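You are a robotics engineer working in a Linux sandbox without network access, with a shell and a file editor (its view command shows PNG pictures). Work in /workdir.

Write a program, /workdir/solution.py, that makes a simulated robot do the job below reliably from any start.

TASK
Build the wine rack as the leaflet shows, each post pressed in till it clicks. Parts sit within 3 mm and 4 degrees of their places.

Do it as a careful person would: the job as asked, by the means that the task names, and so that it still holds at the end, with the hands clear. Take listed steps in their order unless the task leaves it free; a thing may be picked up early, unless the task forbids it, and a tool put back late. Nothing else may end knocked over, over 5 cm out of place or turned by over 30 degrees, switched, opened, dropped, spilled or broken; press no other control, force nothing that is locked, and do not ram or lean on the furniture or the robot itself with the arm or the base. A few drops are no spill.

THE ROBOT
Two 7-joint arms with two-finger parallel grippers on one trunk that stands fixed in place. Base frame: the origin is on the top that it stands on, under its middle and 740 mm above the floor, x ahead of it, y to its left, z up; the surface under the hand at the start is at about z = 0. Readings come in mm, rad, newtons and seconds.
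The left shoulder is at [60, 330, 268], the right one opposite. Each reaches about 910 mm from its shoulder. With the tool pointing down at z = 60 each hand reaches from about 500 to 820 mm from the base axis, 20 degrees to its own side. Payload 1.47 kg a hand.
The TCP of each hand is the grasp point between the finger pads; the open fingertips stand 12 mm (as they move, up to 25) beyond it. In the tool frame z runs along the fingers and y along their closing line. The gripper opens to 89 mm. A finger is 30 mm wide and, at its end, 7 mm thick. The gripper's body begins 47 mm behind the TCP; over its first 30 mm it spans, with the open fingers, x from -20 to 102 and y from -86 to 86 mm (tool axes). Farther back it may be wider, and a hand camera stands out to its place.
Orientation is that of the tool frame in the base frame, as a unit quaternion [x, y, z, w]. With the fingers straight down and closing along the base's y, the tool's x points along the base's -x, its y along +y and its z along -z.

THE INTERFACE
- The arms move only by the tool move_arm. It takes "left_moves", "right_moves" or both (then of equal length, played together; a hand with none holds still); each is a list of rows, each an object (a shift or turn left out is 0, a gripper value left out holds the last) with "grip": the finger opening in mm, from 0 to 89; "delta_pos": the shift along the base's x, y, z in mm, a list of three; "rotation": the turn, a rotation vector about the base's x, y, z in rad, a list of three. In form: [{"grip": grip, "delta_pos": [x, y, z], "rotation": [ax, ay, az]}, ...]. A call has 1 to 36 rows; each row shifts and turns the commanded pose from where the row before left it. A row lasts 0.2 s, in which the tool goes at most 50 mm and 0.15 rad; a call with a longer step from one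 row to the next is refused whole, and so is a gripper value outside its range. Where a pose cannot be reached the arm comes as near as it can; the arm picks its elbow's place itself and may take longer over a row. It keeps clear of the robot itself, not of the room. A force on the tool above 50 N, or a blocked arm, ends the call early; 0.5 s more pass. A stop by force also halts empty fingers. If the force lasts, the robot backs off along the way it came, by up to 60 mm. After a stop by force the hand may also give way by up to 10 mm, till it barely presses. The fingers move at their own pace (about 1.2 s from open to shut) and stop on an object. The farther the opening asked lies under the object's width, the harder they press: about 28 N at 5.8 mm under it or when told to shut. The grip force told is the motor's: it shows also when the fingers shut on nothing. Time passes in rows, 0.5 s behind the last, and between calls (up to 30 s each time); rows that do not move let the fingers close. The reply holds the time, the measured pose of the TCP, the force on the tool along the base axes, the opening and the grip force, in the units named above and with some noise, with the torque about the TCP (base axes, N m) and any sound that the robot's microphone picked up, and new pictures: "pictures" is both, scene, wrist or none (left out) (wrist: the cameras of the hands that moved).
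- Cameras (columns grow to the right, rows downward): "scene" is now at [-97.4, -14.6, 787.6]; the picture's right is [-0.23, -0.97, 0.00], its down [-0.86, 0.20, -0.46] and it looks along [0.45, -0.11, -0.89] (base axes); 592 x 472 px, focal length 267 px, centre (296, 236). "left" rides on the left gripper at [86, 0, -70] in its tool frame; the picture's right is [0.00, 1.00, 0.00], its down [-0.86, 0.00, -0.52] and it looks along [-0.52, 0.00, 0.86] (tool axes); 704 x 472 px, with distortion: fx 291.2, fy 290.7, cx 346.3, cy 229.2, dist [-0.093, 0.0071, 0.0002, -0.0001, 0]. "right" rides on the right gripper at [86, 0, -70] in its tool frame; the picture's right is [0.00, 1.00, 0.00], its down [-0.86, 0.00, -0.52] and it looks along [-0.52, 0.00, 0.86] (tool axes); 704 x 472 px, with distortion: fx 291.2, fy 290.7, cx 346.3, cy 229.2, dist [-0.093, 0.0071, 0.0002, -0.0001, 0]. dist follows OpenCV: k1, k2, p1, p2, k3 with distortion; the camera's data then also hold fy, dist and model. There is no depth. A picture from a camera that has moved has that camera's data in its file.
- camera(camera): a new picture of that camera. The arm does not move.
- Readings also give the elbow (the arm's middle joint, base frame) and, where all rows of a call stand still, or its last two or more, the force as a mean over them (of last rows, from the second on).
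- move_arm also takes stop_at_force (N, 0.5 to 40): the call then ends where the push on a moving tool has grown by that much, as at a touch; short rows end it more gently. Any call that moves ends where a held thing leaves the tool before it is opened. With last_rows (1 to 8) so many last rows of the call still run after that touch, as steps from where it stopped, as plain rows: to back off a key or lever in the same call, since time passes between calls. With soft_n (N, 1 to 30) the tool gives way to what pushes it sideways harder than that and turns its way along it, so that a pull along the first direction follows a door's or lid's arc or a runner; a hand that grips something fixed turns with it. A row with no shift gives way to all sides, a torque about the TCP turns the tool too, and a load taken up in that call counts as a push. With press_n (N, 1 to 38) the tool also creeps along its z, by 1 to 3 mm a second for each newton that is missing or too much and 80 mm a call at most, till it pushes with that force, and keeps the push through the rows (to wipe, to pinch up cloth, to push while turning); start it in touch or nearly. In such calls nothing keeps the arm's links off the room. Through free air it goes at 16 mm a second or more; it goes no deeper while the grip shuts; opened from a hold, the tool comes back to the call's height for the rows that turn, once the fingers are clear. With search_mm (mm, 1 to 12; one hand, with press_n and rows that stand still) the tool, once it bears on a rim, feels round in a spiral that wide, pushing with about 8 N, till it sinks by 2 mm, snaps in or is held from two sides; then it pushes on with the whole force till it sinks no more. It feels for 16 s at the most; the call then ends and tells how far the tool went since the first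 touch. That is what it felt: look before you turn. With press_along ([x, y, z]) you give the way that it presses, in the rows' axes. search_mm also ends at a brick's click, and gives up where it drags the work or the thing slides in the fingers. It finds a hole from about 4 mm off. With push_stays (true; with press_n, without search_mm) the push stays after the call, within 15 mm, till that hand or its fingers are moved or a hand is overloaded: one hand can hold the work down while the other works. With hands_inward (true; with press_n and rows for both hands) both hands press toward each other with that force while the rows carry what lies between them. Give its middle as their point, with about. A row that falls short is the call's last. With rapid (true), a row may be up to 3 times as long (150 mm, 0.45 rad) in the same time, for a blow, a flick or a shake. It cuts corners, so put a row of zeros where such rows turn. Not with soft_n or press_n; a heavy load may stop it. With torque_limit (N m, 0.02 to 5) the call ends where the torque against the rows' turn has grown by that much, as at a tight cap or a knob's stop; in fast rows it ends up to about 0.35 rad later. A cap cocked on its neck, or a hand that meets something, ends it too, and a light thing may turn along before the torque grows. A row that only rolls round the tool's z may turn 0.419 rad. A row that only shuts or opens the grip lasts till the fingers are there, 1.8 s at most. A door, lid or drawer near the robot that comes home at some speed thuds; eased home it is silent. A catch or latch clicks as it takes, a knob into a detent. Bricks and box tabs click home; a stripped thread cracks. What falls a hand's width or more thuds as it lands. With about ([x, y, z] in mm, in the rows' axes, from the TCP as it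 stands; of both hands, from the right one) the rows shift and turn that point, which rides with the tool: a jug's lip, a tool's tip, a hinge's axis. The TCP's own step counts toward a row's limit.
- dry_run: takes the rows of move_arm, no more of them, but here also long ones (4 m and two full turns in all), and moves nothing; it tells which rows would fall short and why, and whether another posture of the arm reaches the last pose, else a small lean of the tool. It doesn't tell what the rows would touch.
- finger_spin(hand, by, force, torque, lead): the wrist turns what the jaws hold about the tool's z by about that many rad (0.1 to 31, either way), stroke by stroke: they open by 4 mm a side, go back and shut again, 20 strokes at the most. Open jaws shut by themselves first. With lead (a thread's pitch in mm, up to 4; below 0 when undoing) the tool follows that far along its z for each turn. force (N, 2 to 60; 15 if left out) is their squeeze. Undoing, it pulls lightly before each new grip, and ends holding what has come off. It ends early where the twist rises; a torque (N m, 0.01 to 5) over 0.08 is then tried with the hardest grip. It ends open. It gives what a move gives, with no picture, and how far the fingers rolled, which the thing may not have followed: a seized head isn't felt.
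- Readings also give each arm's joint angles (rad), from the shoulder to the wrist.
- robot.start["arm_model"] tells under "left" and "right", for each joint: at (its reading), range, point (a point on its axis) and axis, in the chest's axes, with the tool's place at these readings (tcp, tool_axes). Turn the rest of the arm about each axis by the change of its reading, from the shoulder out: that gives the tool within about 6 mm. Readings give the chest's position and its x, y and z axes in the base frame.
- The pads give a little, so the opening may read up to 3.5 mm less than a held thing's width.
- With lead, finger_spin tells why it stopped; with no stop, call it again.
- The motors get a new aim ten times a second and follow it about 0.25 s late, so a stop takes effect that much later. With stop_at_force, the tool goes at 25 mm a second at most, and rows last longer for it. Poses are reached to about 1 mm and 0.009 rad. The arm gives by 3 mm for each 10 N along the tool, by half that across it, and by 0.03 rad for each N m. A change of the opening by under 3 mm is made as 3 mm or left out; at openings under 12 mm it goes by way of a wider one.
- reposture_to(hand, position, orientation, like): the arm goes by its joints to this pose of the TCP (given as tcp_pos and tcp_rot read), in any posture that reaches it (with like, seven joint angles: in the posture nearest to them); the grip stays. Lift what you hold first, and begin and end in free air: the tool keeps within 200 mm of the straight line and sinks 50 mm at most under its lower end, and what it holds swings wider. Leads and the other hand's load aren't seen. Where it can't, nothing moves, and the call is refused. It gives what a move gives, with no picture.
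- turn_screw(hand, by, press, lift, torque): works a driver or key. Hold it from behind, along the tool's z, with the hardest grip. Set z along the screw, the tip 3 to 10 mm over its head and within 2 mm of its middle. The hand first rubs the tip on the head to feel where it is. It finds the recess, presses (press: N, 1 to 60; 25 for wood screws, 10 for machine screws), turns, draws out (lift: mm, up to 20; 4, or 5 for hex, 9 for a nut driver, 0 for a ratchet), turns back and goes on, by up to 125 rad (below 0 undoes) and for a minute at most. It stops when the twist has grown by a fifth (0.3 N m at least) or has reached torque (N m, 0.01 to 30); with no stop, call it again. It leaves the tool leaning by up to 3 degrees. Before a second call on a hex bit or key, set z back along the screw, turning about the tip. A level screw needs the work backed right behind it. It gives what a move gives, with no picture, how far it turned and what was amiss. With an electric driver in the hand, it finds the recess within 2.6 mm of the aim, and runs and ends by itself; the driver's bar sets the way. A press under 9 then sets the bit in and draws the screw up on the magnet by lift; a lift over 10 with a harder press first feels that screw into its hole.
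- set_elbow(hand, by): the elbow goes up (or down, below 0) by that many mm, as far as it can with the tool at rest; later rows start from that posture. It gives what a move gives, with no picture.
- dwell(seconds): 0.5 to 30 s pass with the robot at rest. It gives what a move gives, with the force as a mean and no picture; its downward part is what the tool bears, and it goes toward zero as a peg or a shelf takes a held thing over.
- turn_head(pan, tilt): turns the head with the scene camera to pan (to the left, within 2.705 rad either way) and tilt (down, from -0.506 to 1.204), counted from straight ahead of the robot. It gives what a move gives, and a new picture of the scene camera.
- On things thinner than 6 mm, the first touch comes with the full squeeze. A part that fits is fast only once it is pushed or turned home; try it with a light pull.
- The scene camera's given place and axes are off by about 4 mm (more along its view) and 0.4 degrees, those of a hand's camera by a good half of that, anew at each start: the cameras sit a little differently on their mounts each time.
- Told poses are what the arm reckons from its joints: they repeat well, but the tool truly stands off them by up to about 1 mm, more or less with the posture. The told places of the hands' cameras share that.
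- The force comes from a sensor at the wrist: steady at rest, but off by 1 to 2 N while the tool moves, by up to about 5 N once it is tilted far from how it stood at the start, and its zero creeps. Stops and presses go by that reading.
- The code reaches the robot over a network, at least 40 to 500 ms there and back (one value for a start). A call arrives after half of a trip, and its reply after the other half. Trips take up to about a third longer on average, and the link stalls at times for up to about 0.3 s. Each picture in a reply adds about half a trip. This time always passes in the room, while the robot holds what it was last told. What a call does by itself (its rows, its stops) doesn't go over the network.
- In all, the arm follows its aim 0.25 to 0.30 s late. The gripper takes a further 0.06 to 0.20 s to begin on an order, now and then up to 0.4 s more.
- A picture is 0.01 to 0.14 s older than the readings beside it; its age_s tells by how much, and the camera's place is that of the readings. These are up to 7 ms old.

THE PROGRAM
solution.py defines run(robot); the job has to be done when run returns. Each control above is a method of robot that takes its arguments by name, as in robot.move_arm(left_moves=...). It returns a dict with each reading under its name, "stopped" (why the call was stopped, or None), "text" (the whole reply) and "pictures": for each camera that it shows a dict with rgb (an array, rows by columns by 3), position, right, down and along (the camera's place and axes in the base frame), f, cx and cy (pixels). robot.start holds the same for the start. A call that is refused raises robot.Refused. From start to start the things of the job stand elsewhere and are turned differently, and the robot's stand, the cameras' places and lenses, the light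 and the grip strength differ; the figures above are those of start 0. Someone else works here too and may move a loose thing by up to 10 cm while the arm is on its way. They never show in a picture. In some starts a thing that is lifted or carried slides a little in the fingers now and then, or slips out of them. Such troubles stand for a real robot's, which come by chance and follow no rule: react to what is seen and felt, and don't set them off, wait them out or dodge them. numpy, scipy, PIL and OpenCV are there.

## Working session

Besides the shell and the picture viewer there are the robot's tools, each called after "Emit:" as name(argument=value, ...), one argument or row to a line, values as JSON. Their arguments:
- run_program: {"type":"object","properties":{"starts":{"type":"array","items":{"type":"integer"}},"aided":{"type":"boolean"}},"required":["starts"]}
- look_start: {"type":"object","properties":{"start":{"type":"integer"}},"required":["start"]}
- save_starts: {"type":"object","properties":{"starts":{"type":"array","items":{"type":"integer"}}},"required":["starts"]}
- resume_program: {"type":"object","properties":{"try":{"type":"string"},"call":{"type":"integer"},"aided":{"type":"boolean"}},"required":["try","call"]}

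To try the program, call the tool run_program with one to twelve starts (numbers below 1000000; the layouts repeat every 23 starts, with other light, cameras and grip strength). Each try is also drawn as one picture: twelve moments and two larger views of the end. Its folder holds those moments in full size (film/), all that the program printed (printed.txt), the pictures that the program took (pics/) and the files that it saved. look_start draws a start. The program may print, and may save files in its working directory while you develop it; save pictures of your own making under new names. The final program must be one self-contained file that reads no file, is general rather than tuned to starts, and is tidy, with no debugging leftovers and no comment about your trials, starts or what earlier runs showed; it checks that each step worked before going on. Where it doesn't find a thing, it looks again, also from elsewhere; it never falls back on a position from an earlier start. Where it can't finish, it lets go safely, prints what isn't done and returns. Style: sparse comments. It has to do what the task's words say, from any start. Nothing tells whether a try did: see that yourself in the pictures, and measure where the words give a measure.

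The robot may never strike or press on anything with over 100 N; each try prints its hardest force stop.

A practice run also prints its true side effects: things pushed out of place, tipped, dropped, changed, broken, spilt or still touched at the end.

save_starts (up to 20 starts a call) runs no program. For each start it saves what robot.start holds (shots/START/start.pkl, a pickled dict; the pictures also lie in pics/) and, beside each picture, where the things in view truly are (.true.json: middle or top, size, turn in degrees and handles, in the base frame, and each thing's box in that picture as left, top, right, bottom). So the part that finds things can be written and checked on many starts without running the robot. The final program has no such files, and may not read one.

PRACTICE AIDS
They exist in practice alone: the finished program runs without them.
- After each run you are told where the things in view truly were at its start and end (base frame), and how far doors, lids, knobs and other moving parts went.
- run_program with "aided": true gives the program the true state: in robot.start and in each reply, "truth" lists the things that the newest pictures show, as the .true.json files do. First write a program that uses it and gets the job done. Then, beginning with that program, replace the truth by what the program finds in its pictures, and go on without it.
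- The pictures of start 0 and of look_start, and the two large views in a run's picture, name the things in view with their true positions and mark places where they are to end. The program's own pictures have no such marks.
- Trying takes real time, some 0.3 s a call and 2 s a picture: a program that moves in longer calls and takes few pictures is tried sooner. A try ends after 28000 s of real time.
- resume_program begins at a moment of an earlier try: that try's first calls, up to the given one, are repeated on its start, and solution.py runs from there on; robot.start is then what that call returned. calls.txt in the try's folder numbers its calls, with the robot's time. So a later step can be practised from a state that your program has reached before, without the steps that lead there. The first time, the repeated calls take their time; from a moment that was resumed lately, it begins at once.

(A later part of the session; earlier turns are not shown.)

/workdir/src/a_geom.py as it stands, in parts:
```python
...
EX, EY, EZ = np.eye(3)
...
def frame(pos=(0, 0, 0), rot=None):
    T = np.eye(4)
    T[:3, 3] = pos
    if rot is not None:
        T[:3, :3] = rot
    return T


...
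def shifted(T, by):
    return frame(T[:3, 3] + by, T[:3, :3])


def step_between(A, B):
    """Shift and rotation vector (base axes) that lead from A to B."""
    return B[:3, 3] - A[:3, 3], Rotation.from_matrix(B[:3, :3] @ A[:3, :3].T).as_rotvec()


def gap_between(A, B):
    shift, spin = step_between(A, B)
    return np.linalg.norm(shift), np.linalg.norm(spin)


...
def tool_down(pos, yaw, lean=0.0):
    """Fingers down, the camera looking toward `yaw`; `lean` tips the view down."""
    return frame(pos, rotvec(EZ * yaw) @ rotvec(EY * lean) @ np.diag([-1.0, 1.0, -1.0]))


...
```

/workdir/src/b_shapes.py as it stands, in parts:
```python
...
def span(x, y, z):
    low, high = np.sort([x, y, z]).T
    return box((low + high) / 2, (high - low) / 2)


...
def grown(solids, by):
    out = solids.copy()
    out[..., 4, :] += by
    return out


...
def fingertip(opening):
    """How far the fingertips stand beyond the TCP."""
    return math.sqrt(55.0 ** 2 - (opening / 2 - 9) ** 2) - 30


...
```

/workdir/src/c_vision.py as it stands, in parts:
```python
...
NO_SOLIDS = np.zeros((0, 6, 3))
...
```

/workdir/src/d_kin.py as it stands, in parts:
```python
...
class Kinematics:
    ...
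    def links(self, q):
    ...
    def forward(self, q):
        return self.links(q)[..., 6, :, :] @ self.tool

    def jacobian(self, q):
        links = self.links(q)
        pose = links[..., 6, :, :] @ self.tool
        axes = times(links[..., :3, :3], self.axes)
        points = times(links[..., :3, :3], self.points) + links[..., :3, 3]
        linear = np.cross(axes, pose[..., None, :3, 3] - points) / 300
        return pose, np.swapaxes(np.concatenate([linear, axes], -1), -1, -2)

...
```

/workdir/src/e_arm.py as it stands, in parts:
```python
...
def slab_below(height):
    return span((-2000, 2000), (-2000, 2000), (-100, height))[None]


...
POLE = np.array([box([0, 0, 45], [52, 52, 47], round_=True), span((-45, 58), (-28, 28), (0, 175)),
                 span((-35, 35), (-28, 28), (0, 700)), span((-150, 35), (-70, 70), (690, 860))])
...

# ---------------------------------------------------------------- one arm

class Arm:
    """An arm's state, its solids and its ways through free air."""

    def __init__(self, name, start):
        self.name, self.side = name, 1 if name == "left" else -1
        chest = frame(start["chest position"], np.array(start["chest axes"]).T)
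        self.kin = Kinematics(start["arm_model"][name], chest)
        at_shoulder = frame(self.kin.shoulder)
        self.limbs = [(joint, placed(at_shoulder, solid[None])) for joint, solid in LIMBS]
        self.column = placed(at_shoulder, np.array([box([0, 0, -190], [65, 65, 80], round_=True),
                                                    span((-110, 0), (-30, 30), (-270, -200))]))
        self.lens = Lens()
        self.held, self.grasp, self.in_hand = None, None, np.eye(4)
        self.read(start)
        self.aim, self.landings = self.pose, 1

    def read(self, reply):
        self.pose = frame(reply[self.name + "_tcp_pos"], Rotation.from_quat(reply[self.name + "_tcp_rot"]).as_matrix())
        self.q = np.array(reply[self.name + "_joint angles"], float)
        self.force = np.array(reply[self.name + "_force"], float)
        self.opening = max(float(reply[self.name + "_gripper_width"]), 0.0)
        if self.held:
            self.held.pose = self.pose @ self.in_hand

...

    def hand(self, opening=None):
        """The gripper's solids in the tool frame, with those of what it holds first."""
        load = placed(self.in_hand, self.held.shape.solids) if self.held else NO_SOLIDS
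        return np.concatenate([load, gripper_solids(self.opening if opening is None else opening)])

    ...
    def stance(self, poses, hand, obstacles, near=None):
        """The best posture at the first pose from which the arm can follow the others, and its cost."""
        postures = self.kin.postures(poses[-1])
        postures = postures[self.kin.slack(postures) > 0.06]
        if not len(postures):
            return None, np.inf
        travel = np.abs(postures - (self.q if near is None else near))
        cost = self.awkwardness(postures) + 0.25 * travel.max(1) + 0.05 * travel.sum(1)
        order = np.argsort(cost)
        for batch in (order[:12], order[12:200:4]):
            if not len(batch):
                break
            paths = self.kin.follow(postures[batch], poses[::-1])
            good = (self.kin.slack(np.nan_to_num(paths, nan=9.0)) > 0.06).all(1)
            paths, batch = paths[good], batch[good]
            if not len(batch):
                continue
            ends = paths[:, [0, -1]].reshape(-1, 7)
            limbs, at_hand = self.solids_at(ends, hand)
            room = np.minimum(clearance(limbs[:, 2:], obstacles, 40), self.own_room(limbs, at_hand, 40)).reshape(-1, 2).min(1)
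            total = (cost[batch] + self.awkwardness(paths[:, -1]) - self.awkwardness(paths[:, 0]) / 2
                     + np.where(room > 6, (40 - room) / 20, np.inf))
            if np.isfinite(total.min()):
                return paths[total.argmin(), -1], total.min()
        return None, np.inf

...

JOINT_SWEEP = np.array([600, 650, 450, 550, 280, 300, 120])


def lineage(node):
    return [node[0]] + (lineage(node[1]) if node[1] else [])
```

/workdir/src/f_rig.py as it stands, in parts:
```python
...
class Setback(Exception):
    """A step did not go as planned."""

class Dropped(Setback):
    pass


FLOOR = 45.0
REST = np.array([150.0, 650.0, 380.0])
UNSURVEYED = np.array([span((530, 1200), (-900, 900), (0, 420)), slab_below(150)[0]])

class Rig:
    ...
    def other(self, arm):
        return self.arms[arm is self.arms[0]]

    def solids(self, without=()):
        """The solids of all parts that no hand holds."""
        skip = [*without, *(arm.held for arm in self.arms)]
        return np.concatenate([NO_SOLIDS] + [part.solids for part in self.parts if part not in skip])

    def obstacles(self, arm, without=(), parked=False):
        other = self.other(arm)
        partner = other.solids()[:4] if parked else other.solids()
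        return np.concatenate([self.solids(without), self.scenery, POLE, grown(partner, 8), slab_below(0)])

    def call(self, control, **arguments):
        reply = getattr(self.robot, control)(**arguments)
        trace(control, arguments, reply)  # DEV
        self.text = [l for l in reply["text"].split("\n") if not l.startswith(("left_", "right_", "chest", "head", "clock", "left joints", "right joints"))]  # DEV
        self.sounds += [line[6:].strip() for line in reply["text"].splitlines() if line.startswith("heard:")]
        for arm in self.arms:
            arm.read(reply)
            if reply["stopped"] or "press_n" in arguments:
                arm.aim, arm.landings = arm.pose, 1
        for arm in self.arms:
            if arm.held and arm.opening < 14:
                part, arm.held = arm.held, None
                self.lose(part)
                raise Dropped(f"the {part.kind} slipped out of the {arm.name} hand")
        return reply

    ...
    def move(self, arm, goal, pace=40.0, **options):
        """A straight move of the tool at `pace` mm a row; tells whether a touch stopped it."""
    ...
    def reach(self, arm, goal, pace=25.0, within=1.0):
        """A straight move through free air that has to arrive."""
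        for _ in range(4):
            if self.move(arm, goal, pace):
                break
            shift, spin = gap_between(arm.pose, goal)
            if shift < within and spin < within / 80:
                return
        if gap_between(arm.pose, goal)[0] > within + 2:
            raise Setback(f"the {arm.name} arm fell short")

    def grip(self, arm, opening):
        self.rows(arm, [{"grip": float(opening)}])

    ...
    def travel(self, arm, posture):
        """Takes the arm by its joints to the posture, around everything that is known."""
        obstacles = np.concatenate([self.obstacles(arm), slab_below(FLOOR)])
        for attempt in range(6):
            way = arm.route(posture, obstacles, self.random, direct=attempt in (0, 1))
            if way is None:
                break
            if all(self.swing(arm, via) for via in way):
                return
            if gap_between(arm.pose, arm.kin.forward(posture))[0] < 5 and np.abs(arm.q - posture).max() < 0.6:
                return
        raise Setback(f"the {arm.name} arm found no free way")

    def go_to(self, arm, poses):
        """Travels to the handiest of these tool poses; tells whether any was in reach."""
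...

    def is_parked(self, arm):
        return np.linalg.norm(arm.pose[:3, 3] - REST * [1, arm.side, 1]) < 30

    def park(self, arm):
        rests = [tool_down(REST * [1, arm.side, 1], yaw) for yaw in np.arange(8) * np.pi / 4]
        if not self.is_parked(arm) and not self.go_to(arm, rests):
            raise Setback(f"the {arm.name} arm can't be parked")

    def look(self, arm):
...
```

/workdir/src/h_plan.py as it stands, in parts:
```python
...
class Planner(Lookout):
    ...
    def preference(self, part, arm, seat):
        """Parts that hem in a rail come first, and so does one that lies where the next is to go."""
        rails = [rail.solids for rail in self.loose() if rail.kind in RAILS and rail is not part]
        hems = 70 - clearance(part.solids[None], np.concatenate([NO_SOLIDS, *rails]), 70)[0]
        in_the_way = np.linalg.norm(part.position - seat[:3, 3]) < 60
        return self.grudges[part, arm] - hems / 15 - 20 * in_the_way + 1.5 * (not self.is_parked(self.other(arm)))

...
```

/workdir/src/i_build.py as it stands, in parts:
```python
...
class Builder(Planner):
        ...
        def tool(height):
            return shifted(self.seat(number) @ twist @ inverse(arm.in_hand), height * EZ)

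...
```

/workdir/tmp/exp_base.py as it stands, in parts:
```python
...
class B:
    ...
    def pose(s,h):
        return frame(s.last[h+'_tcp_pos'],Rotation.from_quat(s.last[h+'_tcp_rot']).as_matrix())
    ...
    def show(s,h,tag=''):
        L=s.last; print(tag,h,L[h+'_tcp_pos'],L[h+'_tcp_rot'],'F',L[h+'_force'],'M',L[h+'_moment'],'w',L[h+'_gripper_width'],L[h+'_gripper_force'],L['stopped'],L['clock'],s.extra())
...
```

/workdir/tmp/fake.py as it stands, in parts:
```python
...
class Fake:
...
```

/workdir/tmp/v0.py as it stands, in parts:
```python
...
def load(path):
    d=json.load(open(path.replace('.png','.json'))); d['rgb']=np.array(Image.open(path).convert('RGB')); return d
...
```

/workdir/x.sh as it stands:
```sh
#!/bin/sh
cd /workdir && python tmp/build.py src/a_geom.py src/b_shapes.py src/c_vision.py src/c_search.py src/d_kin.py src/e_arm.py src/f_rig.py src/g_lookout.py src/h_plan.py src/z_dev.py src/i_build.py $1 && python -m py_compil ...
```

```bash
cd /workdir && awk '/^STEP 9 /,/^STEP 11 /' runs/012_start7/trace.txt | grep -E "STEP|stop_at_force': (12|17|28|38)|press_n|down|thumb|sits|pick|snap" | uniq | cut -c1-250; grep -h "snap" runs/012_start*/trace.txt | grep "^   #" | cut -c1-170
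```

```text
STEP 9 post call 211
  pick left [374.58 334.16  50.99  -8.33  -0.    -0.  ] grasp [ 0.  0. 20.  0. -0.  0.] 44.0 1.11
   #229 t=339/355 left 8 rows [  0.    0.1 -23. ]  {'stop_at_force': 12} -> [224.0, -211.6, 212.7] F[-0.8, 2.3, 9.3] w21.6 
    down [ 0.99 -0.07 -0.09 -0.12  0.3   0.12] [-0.8  2.3  9.3] [] 
   #230 t=341/357 left 3 rows [ 0.2 -1.  -3.9]  {'stop_at_force': 28} -> [224.9, -214.0, 212.7] F[-1.0, 3.1, 14.4] w21.6 
    down [ 3.48 -0.68 -0.09 -0.12  0.53  0.03] [-1.   3.1 14.4] [] 
    sits [-0.63  0.04  0.08 -0.    0.04 -0.32] 0.86 100.0 [1.23 0.08 0.34]
   #237 t=353/372 left 15 rows [  0.1   0.  -28.1]  {'stop_at_force': 38} -> [224.0, -215.7, 264.2] F[-0.2, 2.5, 23.9] w0.0 
    thumb [ 3.87 -0.34 -0.48 -0.21  1.19  0.54] [-0.2  2.5 23.9] []
    sits [-0.61 -0.19 -0.24  0.   -0.16 -0.12] 0.9 102.0 [ 1.18 -0.24  0.24]
STEP 10 post call 240
  pick left [310.63 334.59  50.99 -22.07  -0.    -0.  ] grasp [ 0.  0. 20.  0. -0.  0.] 44.0 2.17
   #259 t=382/405 left 8 rows [ -0.    0.1 -23.1]  {'stop_at_force': 12} -> [311.1, -9.5, 212.9] F[-0.5, 2.5, 10.5] w21.6 
    down [ 2.19 -1.21 -0.17  0.15  0.25  0.11] [-0.5  2.5 10.5] [] 
   #260 t=384/408 left 3 rows [ 2.3 -1.  -3.8]  {'stop_at_force': 28} -> [313.7, -10.9, 213.1] F[-0.6, 3.0, 16.4] w21.6 
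    down [ 4.87 -2.45 -0.38  0.15  0.56  0.01] [-0.6  3.  16.4] [] 
    sits [-0.1   1.97 -0.39  0.   -0.02 -0.25] 0.86 100.0 [ 0.38 -0.39  0.3 ]
   #267 t=396/424 left 15 rows [  0.   -0.  -28.1]  {'stop_at_force': 38} -> [313.1, -11.7, 264.3] F[0.6, 3.4, 26.9] w0.0 
    thumb [ 4.82 -1.71 -0.43 -0.17  1.26  0.46] [ 0.6  3.4 26.9] []
    sits [-0.4   1.45  0.39 -0.   -0.29  0.22] 0.88 102.0 [0.45 0.39 0.38]
STEP 11 post call 270
   #101 t=184/208 left 5 rows [  0.   0. -10.]  {'stop_at_force': 28} -> [306.9, -25.0, 107.9] F[-8.2, 7.6, 23.6] w21.7 ['heard: snap']
   #124 t=213/232 left 3 rows [0 0 0]  {'press_n': 14, 'search_mm': 3, 'press_along': [0, 0, -1]} -> [292.7, 195.3, 110.8] F[-0.6, 1.2, 1.4] w22.0 ['the left tool went si
   #146 t=240/254 left 5 rows [  0.   0. -10.]  {'stop_at_force': 28} -> [176.6, -33.8, 110.8] F[-3.1, 6.5, 19.6] w22.0 ['heard: snap']
   #97 t=157/181 right 2 rows [ 0.6  0.3 -2.8]  {'stop_at_force': 28} -> [367.1, -84.1, 110.5] F[-5.7, -3.2, 17.7] w21.6 ['heard: snap']
   #119 t=186/203 right 5 rows [  0.   0. -10.]  {'stop_at_force': 28} -> [168.4, 12.1, 110.2] F[-1.7, -6.2, 18.5] w21.9 ['heard: snap']
   #141 t=214/227 right 5 rows [  0.   0. -10.]  {'stop_at_force': 28} -> [310.0, -200.1, 111.0] F[-6.7, -3.1, 21.0] w21.6 ['heard: snap']
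   #163 t=242/250 right 8 rows [ -0.    0.1 -22.9]  {'stop_at_force': 12} -> [110.6, -106.4, 110.8] F[0.1, -0.6, 0.4] w21.6 ['heard: snap', "stopped in row 8 (right hand)
   #106 t=179/194 left 8 rows [ -0.    0.1 -23. ]  {'stop_at_force': 12} -> [432.6, 43.4, 110.7] F[-1.5, 2.0, -0.8] w21.9 ['heard: snap', "stopped in row 8 (left hand): t
   #127 t=206/215 left 8 rows [  0.1   0.1 -22.9]  {'stop_at_force': 12} -> [367.7, 254.1, 111.5] F[0.0, 1.5, -1.0] w21.9 ['heard: snap', "stopped in row 8 (left hand): t
   #253 t=381/404 left 3 rows [0 0 0]  {'press_n': 14, 'search_mm': 3, 'press_along': [0, 0, -1]} -> [433.5, 43.2, 212.5] F[-0.4, 0.4, 1.6] w21.9 ['the left tool went sin
   #275 t=412/440 left 5 rows [  0.   0. -10.]  {'stop_at_force': 28} -> [370.6, 254.0, 213.1] F[-3.9, 3.1, 18.0] w21.6 ['heard: snap']
   #304 t=456/494 left 15 rows [ -0.1   0.  -28.1]  {'stop_at_force': 38} -> [311.6, 1.7, 263.8] F[-0.9, 0.9, 27.4] w0.0 ['heard: snap']
   #327 t=487/531 left 5 rows [  0.   0. -10.]  {'stop_at_force': 28} -> [246.2, 214.9, 213.3] F[-3.8, 3.0, 18.2] w21.6 ['heard: snap']
   #98 t=163/185 right 5 rows [  0.   0. -10.]  {'stop_at_force': 28} -> [224.4, -209.8, 108.9] F[-5.0, -6.3, 18.4] w22.0 ['heard: snap']
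   #120 t=192/208 right 5 rows [  0.   0. -10.]  {'stop_at_force': 28} -> [309.8, -7.5, 109.5] F[-6.8, -7.7, 20.7] w21.6 ['heard: snap']
   #142 t=223/233 right 8 rows [ -0.    0.1 -23. ]  {'stop_at_force': 12} -> [104.0, -160.2, 111.7] F[-0.1, -0.2, -0.9] w22.0 ['heard: snap', "stopped in row 8 (right han
   #166 t=258/259 left 5 rows [  0.   0. -10.]  {'stop_at_force': 28} -> [189.3, 42.2, 109.2] F[-3.6, 7.5, 18.3] w22.0 ['heard: snap']
```

```bash
cd /workdir && cat > tmp/x_sag.py <<'E'
from i_build import *  # DEV


def run(robot):
    B = Rig(robot)
    B.scenery = span((600, 1200), (-900, 900), (0, 420))[None]
    for arm in B.arms:
        B.move(arm, tool_down([min(arm.pose[0, 3], 400), arm.pose[1, 3], 330], 0))
    data = []
    for arm in B.arms:
        B.park(B.other(arm))
        B.grip(arm, 0)
        for x, y, z, yaw, lean in [(234, 81, 22, 0, 0), (234, 0, 22, 1.5, 0), (234, 150, 22, -1, 0.3), (280, 81, 22, 2.5, -0.3), (480, -100, 0, 3, 0), (470, 190, 0, 3, 0)]:
            T = tool_down([x, y, z], yaw, lean) @ frame(-fingertip(0) * EZ)
            T = shifted(T, 15 * abs(np.sin(lean)) * EZ)
            try:
                if not B.go_to(arm, [shifted(T, 130 * EZ)]):
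                    continue
                B.reach(arm, shifted(T, 8 * EZ))
            except Setback:
                continue
            for d in ([0, 0, -6], [0, 0, -12], [4, 0, -12], [0, 4, -12], [-4, -4, -14]):
                B.move(arm, shifted(T, d), 3)
                r = robot.dwell(seconds=0.5)
                arm.read(r)
                data.append(dict(hand=arm.name, q=arm.q, aim=arm.aim, pose=arm.pose, f=arm.force, m=r[arm.name + "_moment"], J=arm.kin.jacobian(arm.q)[1]))
            B.move(arm, shifted(T, 130 * EZ), 30)
    pickle.dump(data, open("sag.pkl", "wb"))
E
./x.sh tmp/x_sag.py
```

```text
(no output)
```

Emit:
run_program(
  starts=[1],
)

```text
start 1: the program ran to its end; ended at 179 s after 118 calls; force stops 7, the hardest at 59 N; side effects: none; picture: runs/015_start1/film.png
truly, at the start (base frame, mm): wine rack base middle [234.0, 81.0, 18.0], turned 93.0 degrees; neck rail middle [414.0, 74.0, 18.0], turned -115.0 degrees; bottle rail middle [242.0, -114.0, 18.0], turned 179.0 degrees; neck rail middle [356.0, 272.0, 18.0], turned -8.0 degrees; bottle rail middle [273.0, -181.0, 18.0], turned -1.0 degrees; neck rail middle [302.0, 379.0, 18.0], turned 3.0 degrees; bottle rail middle [329.0, -254.0, 18.0], turned 5.0 degrees; top bar middle [261.0, 521.0, 19.0], turned -58.0 degrees; top bar middle [370.0, -478.0, 16.0], turned 52.0 degrees; rack post middle [245.0, 435.0, 51.0], turned -90.0 degrees; rack post middle [310.0, 435.0, 51.0], turned -90.0 degrees; rack post middle [245.0, -315.0, 51.0], turned -90.0 degrees; rack post middle [310.0, -315.0, 51.0], turned -90.0 degrees; rack post middle [375.0, 435.0, 51.0], turned -90.0 degrees; rack post middle [440.0, 435.0, 51.0], turned -90.0 degrees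; rack post middle [375.0, -315.0, 51.0], turned -90.0 degrees
truly, at the end (base frame, mm): wine rack base middle [141.0, 102.0, 18.0], turned 93.0 degrees; neck rail middle [414.0, 74.0, 18.0], turned -115.0 degrees; bottle rail middle [242.0, -114.0, 18.0], turned 179.0 degrees; neck rail middle [356.0, 272.0, 18.0], turned -8.0 degrees; bottle rail middle [273.0, -181.0, 18.0], turned -1.0 degrees; neck rail middle [302.0, 379.0, 18.0], turned 3.0 degrees; bottle rail middle [329.0, -254.0, 18.0], turned 5.0 degrees; top bar middle [261.0, 521.0, 19.0], turned -58.0 degrees; top bar middle [370.0, -478.0, 16.0], turned 52.0 degrees; rack post middle [245.0, 435.0, 51.0], turned -90.0 degrees; rack post middle [310.0, 435.0, 51.0], turned -90.0 degrees; rack post middle [245.0, -315.0, 51.0], turned -90.0 degrees; rack post middle [310.0, -315.0, 51.0], turned -90.0 degrees; rack post middle [375.0, 435.0, 51.0], turned -90.0 degrees; rack post middle [440.0, 435.0, 51.0], turned -90.0 degrees; rack post middle [375.0, -315.0, 51.0], turned -90.0 degrees
```

```bash
cd /workdir/tmp && cat > t2.py <<'E'
from dv import *
from scipy.optimize import nnls
D=pickle.load(open('/workdir/runs/015_start1/sag.pkl','rb'))
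A=[];b=[]
for d in D:
    J=d['J']; w=np.r_[d['f'],np.array(d['m'])*1000/300]; tau=J.T@w
    s,r=step_between(d['aim'],d['pose']); e=np.r_[s,r*300]
    A.append(J*tau); b.append(e)
A=np.array(A);b=np.array(b)
k,res=nnls(A.reshape(-1,7),b.ravel()); print(k,res/np.sqrt(b.size))
for d,a,e in zip(D[::2],A[::2],b[::2]): print(d['hand'][0],d['f'],d['m'],e,e-a@k)
E
python t2.py
```

```text
[0.   0.26 0.29 0.   0.63 0.56 1.97] 2.3374079295366625
l [-4.4  5.9 17.9] [0.14, 0.06, 0.0] [ 0.    0.    6.04  0.    0.   -0.6 ] [-0.81  1.1   3.19  1.56  1.22 -0.54]
l [-17.9   9.2  37.1] [0.21, 0.16, 0.08] [-3.2  -0.3  11.84  0.6   1.2  -1.8 ] [-2.36  2.11  6.68  2.55  2.65 -0.93]
l [ 3.6 21.4 39.8] [0.48, 0.08, -0.12] [ 4.5   2.5  13.94  2.4  -0.6   2.4 ] [-0.54  2.97  7.28  5.95  2.49  1.03]
l [-6.9 12.7 31.3] [0.27, 0.12, 0.0] [ 0.1  -0.   12.04  0.    0.   -0.41] [-1.4   2.39  4.16  3.42  2.31 -0.32]
l [-6.3  4.1 26.9] [0.32, 0.14, -0.08] [ 0.4  -4.2  12.04 -0.44 -0.41 -2.1 ] [-0.71  1.19  3.35  5.73  3.17 -0.32]
l [-7.2  6.1 25.4] [0.13, 0.07, -0.04] [ 0.33 -0.37  5.99  0.23  1.21 -0.05] [ 1.54 -3.67  5.28 -2.91 -1.   -0.16]
l [-1.8  0.   4.3] [0.01, -0.03, -0.02] [ 0.    0.    0.    0.15 -0.76 -0.64] [ 0.5  -0.28  0.01 -0.17 -1.34 -0.69]
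l [-0.7  1.   5.1] [0.04, -0.06, -0.01] [ 0.    0.   -0.1  -0.32 -0.4  -0.85] [-0.33 -0.6  -0.35 -0.82 -0.21 -0.96]
l [-10.8   9.5  35.5] [0.21, 0.05, 0.03] [ 0.16  0.09 11.79  0.52 -0.03 -0.25] [ 1.21 -0.41  3.83 -0.21  0.47 -0.14]
l [-11.1   2.1  31.7] [-0.04, 0.08, -0.03] [ 0.26 -3.81 11.69 -1.51 -1.23 -2.42] [ 1.88 -0.68  3.92  0.53  0.16 -1.2 ]
r [-2.  -6.5 16.2] [-0.1, 0.17, 0.03] [ 0.5   1.    6.04  0.6  -0.6   0.6 ] [ 0.64  0.01  3.1   0.26  1.65 -0.53]
r [ -8.6 -14.6  34.2] [-0.27, 0.27, -0.07] [-3.5   1.2  11.94 -1.2   0.    1.2 ] [-0.57 -1.41  5.81 -1.75  3.3  -0.77]
r [ 3.3 -6.1 31.9] [-0.13, 0.31, 0.16] [ 4.5   5.6  13.94  3.   -1.8   1.2 ] [ 1.76  1.53  6.38 -0.94  5.3  -1.98]
r [ -8.  -16.4  37.6] [-0.14, 0.17, 0.02] [ 0.3  -0.   12.04  0.    0.    0.44] [-2.45  1.06  7.56  1.28  4.25  0.16]
r [-0.4  0.   0.3] [0.04, -0.01, -0.01] [ 0.1 -0.1 -0.1  0.   0.   0. ] [ 0.23 -0.22 -0.13 -0.07  0.   -0.  ]
r [-1.9 -4.7 10.4] [-0.2, 0.13, -0.02] [ 0.03  0.13  5.79 -1.27 -0.11 -0.34] [-0.21 -1.71  0.64 -3.47  0.87 -0.21]
r [ 0.1 -0.2 -0.2] [0.02, 0.04, -0.02] [ 0.3  -0.1  -0.1   0.48 -0.36  0.21] [ 0.22  0.07  0.11  0.65 -0.52  0.5 ]
r [8.4 7.5 9.5] [0.17, -0.1, -0.09] [ 9.13  7.23  9.99  7.55 -4.15 -0.8 ] [-1.94  1.74 -2.11 -1.63  4.88  3.82]
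r [ 0.  -0.2  0.1] [0.0, 0.01, -0.02] [-0.37  0.33  0.08  0.48 -0.12  0.41] [-0.44  0.38  0.07  0.52 -0.15  0.6 ]
r [ 0.2 -0.2 -0.5] [0.02, 0.07, -0.01] [-0.44  0.38 -0.34  0.48 -0.12  0.41] [-0.49  0.6  -0.07  0.73 -0.18  0.58]
```

```bash
cd /workdir/tmp && cat > t2.py <<'E'
from dv import *
from scipy.optimize import nnls
D=pickle.load(open('/workdir/runs/015_start1/sag.pkl','rb'))
for i,d in enumerate(D):
    s,r=step_between(d['aim'],d['pose'])
    if np.linalg.norm(d['f'])>6: print(i,d['hand'][0],d['pose'][:3,3].round(),d['f'],s,r*100)
E
python t2.py
```

```text
0 l [234.  81.  46.] [-4.4  5.9 17.9] [0.   0.   6.04] [ 0.   0.  -0.2]
1 l [234.  81.  46.] [-8.7 11.7 35. ] [ 0.    0.   12.04] [ 0.2  0.  -0.2]
2 l [235.  81.  46.] [-17.9   9.2  37.1] [-3.2  -0.3  11.84] [ 0.2  0.4 -0.6]
3 l [235.  81.  46.] [-9.2  3.2 30.9] [ 0.7  -4.1  11.84] [-0.6  0.  -0.6]
4 l [234.  80.  46.] [ 3.6 21.4 39.8] [ 4.5   2.5  13.94] [ 0.8 -0.2  0.8]
5 l [234.  -0.  46.] [-3.5  6.4 15.9] [ 0.1  -0.    6.04] [ 0.    0.   -0.14]
6 l [234.  -0.  46.] [-6.9 12.7 31.3] [ 0.1  -0.   12.04] [ 0.    0.   -0.14]
7 l [235.  -0.  46.] [-13.9  12.2  33. ] [-3.4  -0.3  12.04] [ 0.17  0.7  -0.7 ]
8 l [234.  -0.  46.] [-6.3  4.1 26.9] [ 0.4  -4.2  12.04] [-0.15 -0.14 -0.7 ]
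9 l [234.  -1.  46.] [ 1.5 19.9 36.2] [ 4.4   3.   14.24] [ 0.13 -0.43  0.86]
10 l [238. 144.  50.] [-7.2  6.1 25.4] [ 0.33 -0.37  5.99] [ 0.08  0.4  -0.02]
15 l [286.  77.  49.] [-5.5  4.4 17.8] [0.16 0.19 5.79] [-0.25 -0.11  0.21]
16 l [286.  77.  49.] [-10.8   9.5  35.5] [ 0.16  0.09 11.79] [ 0.17 -0.01 -0.08]
17 l [286.  77.  49.] [-18.1   8.9  38.7] [-3.44 -0.11 11.79] [ 0.54  0.77 -0.76]
18 l [286.  77.  49.] [-11.1   2.1  31.7] [ 0.26 -3.81 11.69] [-0.5  -0.41 -0.81]
19 l [286.  76.  49.] [-4.2 18.5 40.9] [ 3.86  3.49 13.79] [ 1.21 -1.04  0.59]
20 r [234.  82.  46.] [-2.  -6.5 16.2] [0.5  1.   6.04] [ 0.2 -0.2  0.2]
21 r [234.  82.  46.] [ -4.1 -13.6  32.8] [ 0.5   1.1  11.94] [-0.2 -0.2  0.2]
22 r [234.  82.  46.] [ -8.6 -14.6  34.2] [-3.5   1.2  11.94] [-0.4  0.   0.4]
23 r [235.  83.  46.] [ -3.5 -19.8  36.3] [ 0.6  -2.   11.84] [-1.  -0.2  0.4]
24 r [234.  83.  46.] [ 3.3 -6.1 31.9] [ 4.5   5.6  13.94] [ 1.  -0.6  0.4]
25 r [234.  -0.  46.] [-4.7 -9.1 20.6] [ 0.3  -0.    6.14] [0.   0.   0.15]
26 r [234.  -0.  46.] [ -8.  -16.4  37.6] [ 0.3  -0.   12.04] [0.   0.   0.15]
29 r [234.   1.  46.] [-2.3 -6.9 36.9] [ 4.3   5.2  13.94] [ 0.1  -1.28 -0.14]
30 r [238. 144.  49.] [-1.9 -4.7 10.4] [0.03 0.13 5.79] [-0.42 -0.04 -0.11]
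31 r [238. 144.  49.] [ -5.5 -10.6  23.5] [ 0.13  0.13 11.69] [-0.33  0.14 -0.1 ]
33 r [244. 148.  45.] [ 2.8 -5.9 13.9] [5.83 0.13 7.79] [ 0.42 -0.27  0.14]
34 r [243. 147.  46.] [8.4 7.5 9.5] [9.13 7.23 9.99] [ 2.52 -1.38 -0.27]
```

```bash
cd /workdir/tmp && cat > t2.py <<'E'
from dv import *
from scipy.optimize import nnls
D=pickle.load(open('/workdir/runs/015_start1/sag.pkl','rb'))
D=[D[i] for i in list(range(10))+list(range(15,27))+[29]]
for extra in (0,1):
  A=[];b=[]
  for d in D:
    J=d['J']; w=np.r_[d['f'],np.array(d['m'])*1000/300]; tau=J.T@w
    s,r=step_between(d['aim'],d['pose']); e=np.r_[s,r*300]
    M=J*tau
    if extra: M=np.c_[M,np.r_[d['f'][:2],0,0,0,0],np.r_[0,0,d['f'][2],0,0,0],np.r_[0,0,0,w[3:]]]
    A.append(M); b.append(e)
  A=np.array(A);b=np.array(b)
  k,res=nnls(A.reshape(-1,A.shape[-1]),b.ravel()); print(k,res/np.sqrt(b.size))
  for d,a,e in list(zip(D,A,b))[::4]: print(d['hand'][0],d['f'],d['m'],e,e-a@k)
E
python t2.py
```

```text
[0.   0.29 0.33 0.   0.79 0.71 1.  ] 2.7258016628747788
l [-4.4  5.9 17.9] [0.14, 0.06, 0.0] [ 0.    0.    6.04  0.    0.   -0.6 ] [-0.86  1.17  2.8   1.67  1.32 -0.53]
l [ 3.6 21.4 39.8] [0.48, 0.08, -0.12] [ 4.5   2.5  13.94  2.4  -0.6   2.4 ] [-1.2   2.8   6.37  6.19  2.85  0.46]
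l [-6.3  4.1 26.9] [0.32, 0.14, -0.08] [ 0.4  -4.2  12.04 -0.44 -0.41 -2.1 ] [-0.86  2.01  2.07  6.66  3.7  -0.4 ]
l [-18.1   8.9  38.7] [0.15, 0.26, -0.02] [-3.44 -0.11 11.79  1.63  2.3  -2.29] [ 3.54 -0.6   2.74 -1.16 -1.69 -0.96]
r [ -4.1 -13.6  32.8] [-0.3, 0.28, 0.0] [ 0.5   1.1  11.94 -0.6  -0.6   0.6 ] [ 0.63 -0.41  5.32 -0.56  4.57 -1.29]
r [-4.7 -9.1 20.6] [-0.09, 0.07, 0.0] [ 0.3  -0.    6.14  0.    0.    0.44] [-1.19  0.91  3.46  1.14  2.45  0.31]
[0.05 0.08 0.16 0.13 0.   0.11 0.   0.14 0.26 2.55] 0.5325660247171924
l [-4.4  5.9 17.9] [0.14, 0.06, 0.0] [ 0.    0.    6.04  0.    0.   -0.6 ] [-0.22  0.41 -0.04 -0.14  0.27 -0.56]
l [ 3.6 21.4 39.8] [0.48, 0.08, -0.12] [ 4.5   2.5  13.94  2.4  -0.6   2.4 ] [-0.36  0.83  0.23  1.    0.3   0.5 ]
l [-6.3  4.1 26.9] [0.32, 0.14, -0.08] [ 0.4  -4.2  12.04 -0.44 -0.41 -2.1 ] [ 0.13  0.1   0.49  0.41  0.4  -0.36]
l [-18.1   8.9  38.7] [0.15, 0.26, -0.02] [-3.44 -0.11 11.79  1.63  2.3  -2.29] [ 0.97 -0.04 -0.54  0.35  0.29  0.05]
r [ -4.1 -13.6  32.8] [-0.3, 0.28, 0.0] [ 0.5   1.1  11.94 -0.6  -0.6   0.6 ] [ 0.52  0.2   0.02  0.29 -0.89 -0.37]
r [-4.7 -9.1 20.6] [-0.09, 0.07, 0.0] [ 0.3  -0.    6.14  0.    0.    0.44] [ 0.17  0.7  -0.36  0.46  0.39  0.35]
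```

```bash
cd /workdir/tmp && cat > t2.py <<'E'
from dv import *
from scipy.optimize import nnls
D=pickle.load(open('/workdir/runs/015_start1/sag.pkl','rb'))
D=[D[i] for i in list(range(10))+list(range(15,27))+[29]]
for mode in (0,1):
  A=[];b=[]
  for d in D:
    J=d['J']; w=np.r_[d['f'],np.array(d['m'])*1000/300]; tau=J.T@w
    s,r=step_between(d['aim'],d['pose']); e=np.r_[s,r*300]
    M=J*tau
    if mode: M=M.sum(1,keepdims=True)
    M=np.c_[M,np.r_[d['f']*[.5,.5,1],0,0,0],np.r_[0,0,0,w[3:]]]
    A.append(M); b.append(e)
  A=np.array(A);b=np.array(b)
  k,res=nnls(A.reshape(-1,A.shape[-1]),b.ravel()); print(k,res/np.sqrt(b.size))
from fake import *
B=Rig(Fake(4)); L=B.arms[0]
for p,obs in (([308.6,6,162],'F 31.4 dz 18.7 lat (3.2,-6)'),([244.4,217,162],'F 34.4 dz 18.9 lat (5.5,-4.5)'),([224,-212,264],'F 23.9 dz 18.5 lat (0,-3.9)'),([311,-9.5,264],'F 26.9 dz 18.4 lat (2,-2.3)')):
    q,_=L.stance([tool_down(p,-1.)],L.hand(),slab_below(0)); J=L.kin.jacobian(q)[1]; F=float(obs.split()[1])
    for kk in (np.full(7,.1),np.array([0.05,0.08,0.16,0.13,0,0.11,0])):
        print(obs,(J@(kk*(J[:3].T@EZ))*F+np.r_[0,0,.26*F,0,0,0])*[1,1,1,.19,.19,.19])
E
python t2.py
```

```text
[0.06 0.08 0.16 0.12 0.02 0.12 0.   0.26 2.47] 0.5344058693513738
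[0.1  0.25 2.71] 0.6604851570790963
F 31.4 dz 18.7 lat (3.2,-6) [ 2.08 -4.93 14.23 -0.88 -0.4  -0.01]
F 31.4 dz 18.7 lat (3.2,-6) [ 2.18 -6.92 16.76 -1.17 -0.6  -0.13]
F 34.4 dz 18.9 lat (5.5,-4.5) [ 5.8  -3.51 17.64 -0.82 -1.31  0.01]
F 34.4 dz 18.9 lat (5.5,-4.5) [ 7.05 -4.25 19.31 -0.92 -1.48  0.01]
F 23.9 dz 18.5 lat (0,-3.9) [-0.15 -3.46 16.06 -1.1  -0.57 -0.01]
F 23.9 dz 18.5 lat (0,-3.9) [-0.87 -4.59 16.84 -1.27 -0.45 -0.08]
F 26.9 dz 18.4 lat (2,-2.3) [ 0.79 -3.39 12.93 -0.84 -0.27 -0.  ]
F 26.9 dz 18.4 lat (2,-2.3) [ 0.39 -4.78 15.44 -1.14 -0.42 -0.11]
```

```bash
cd /workdir
python - <<'E'
import re
def sub(path, old, new, count=1):
    s=open(path).read()
    assert old in s, (path, old)
    open(path,'w').write(s.replace(old,new,count))
p='src/e_arm.py'
sub(p,'''        self.read(start)
        self.aim, self.landings = self.pose, 1
''','''        self.read(start)
        self.aim, self.landings = self.pose, 1
        self.shunned = np.zeros((0, 7))
''')
sub(p,'''    def hand(self, opening=None):''','''    def give(self, force):
        """The twist by which the arm yields to a force on the tool."""
        J = self.kin.jacobian(self.q)[1]
        return 0.115 * J @ J[:3].T @ force / np.repeat([1, 300], 3) + np.r_[0.26 * force, 0, 0, 0]

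    def shun(self, posture):
        self.shunned = np.vstack([self.shunned, posture])

    def rest(self):
        return np.append(REST, self.q[6].clip(-2.5, 2.5))

    def is_parked(self):
        return gap_between(self.pose, self.kin.forward(self.rest()))[0] < 30

    def hand(self, opening=None):''')
sub(p,'''                     + np.where(room > 6, (40 - room) / 20, np.inf))
''','''                     + np.where(room > 6, (40 - room) / 20, np.inf)
                     + 3 * (np.abs(paths[:, -1, None] - self.shunned).max(-1) < 0.4).sum(1))
''')
sub(p,'''JOINT_SWEEP = np.array([600, 650, 450, 550, 280, 300, 120])


def lineage(node):
    return [node[0]] + (lineage(node[1]) if node[1] else [])
''','')
sub(p,'''# ---------------------------------------------------------------- one arm
''','''# ---------------------------------------------------------------- one arm

JOINT_SWEEP = np.array([600, 650, 450, 550, 280, 300, 120])
REST = np.array([-0.8, -0.12, 0, 1.7, 0, 1.6])


def lineage(node):
    return [node[0]] + (lineage(node[1]) if node[1] else [])

''')
p='src/f_rig.py'
sub(p,'''class Dropped(Setback):
    pass


FLOOR = 45.0
REST = np.array([150.0, 650.0, 380.0])
''','''FLOOR = 45.0
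''')
sub(p,'raise Dropped(','raise Setback(')
sub(p,'''        partner = other.solids()[:4] if parked else other.solids()
        return np.concatenate([self.solids(without), self.scenery, POLE, grown(partner, 8), slab_below(0)])
''','''        partner = other.solids(other.rest(), NO_SOLIDS) if parked else other.solids()
        return np.concatenate([self.solids(without), self.scenery, POLE, slab_below(0),
                               grown(partner[:2], 8), grown(partner[2:10], 25), grown(partner[10:], 8)])
''')
sub(p,'''        raise Setback(f"the {arm.name} arm found no free way")
''','''        arm.shun(posture)
        raise Setback(f"the {arm.name} arm found no free way")
''')
sub(p,'''    def is_parked(self, arm):
        return np.linalg.norm(arm.pose[:3, 3] - REST * [1, arm.side, 1]) < 30

    def park(self, arm):
        rests = [tool_down(REST * [1, arm.side, 1], yaw) for yaw in np.arange(8) * np.pi / 4]
        if not self.is_parked(arm) and not self.go_to(arm, rests):
            raise Setback(f"the {arm.name} arm can't be parked")
''','''    def park(self, arm):
        if not arm.is_parked():
            self.travel(arm, arm.rest())
''')
sub('src/h_plan.py','self.is_parked(self.other(arm))','self.other(arm).is_parked()')
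E
cd tmp && cat > t1.py <<'E'
from fake import *
B=Rig(Fake(1))
for a in B.arms:
    print(show(a.kin.forward(a.rest())), a.kin.links(a.rest())[3]@np.append(a.kin.points[3],1), a.give(30*EZ), len(a.solids(None,NO_SOLIDS)))
E
python t1.py
```

```text
[357.42 636.26 390.12 -97.4   -1.77 178.68] [ 71.97 342.45 565.29   1.  ] [ 5.52 -2.46 20.18 -0.02 -0.03  0.  ] 12
[ 357.19 -636.01  390.17   92.21   -1.63 -178.53] [  71.8  -342.05  565.31    1.  ] [ 3.77  2.2  16.36  0.02 -0.02 -0.  ] 12
```

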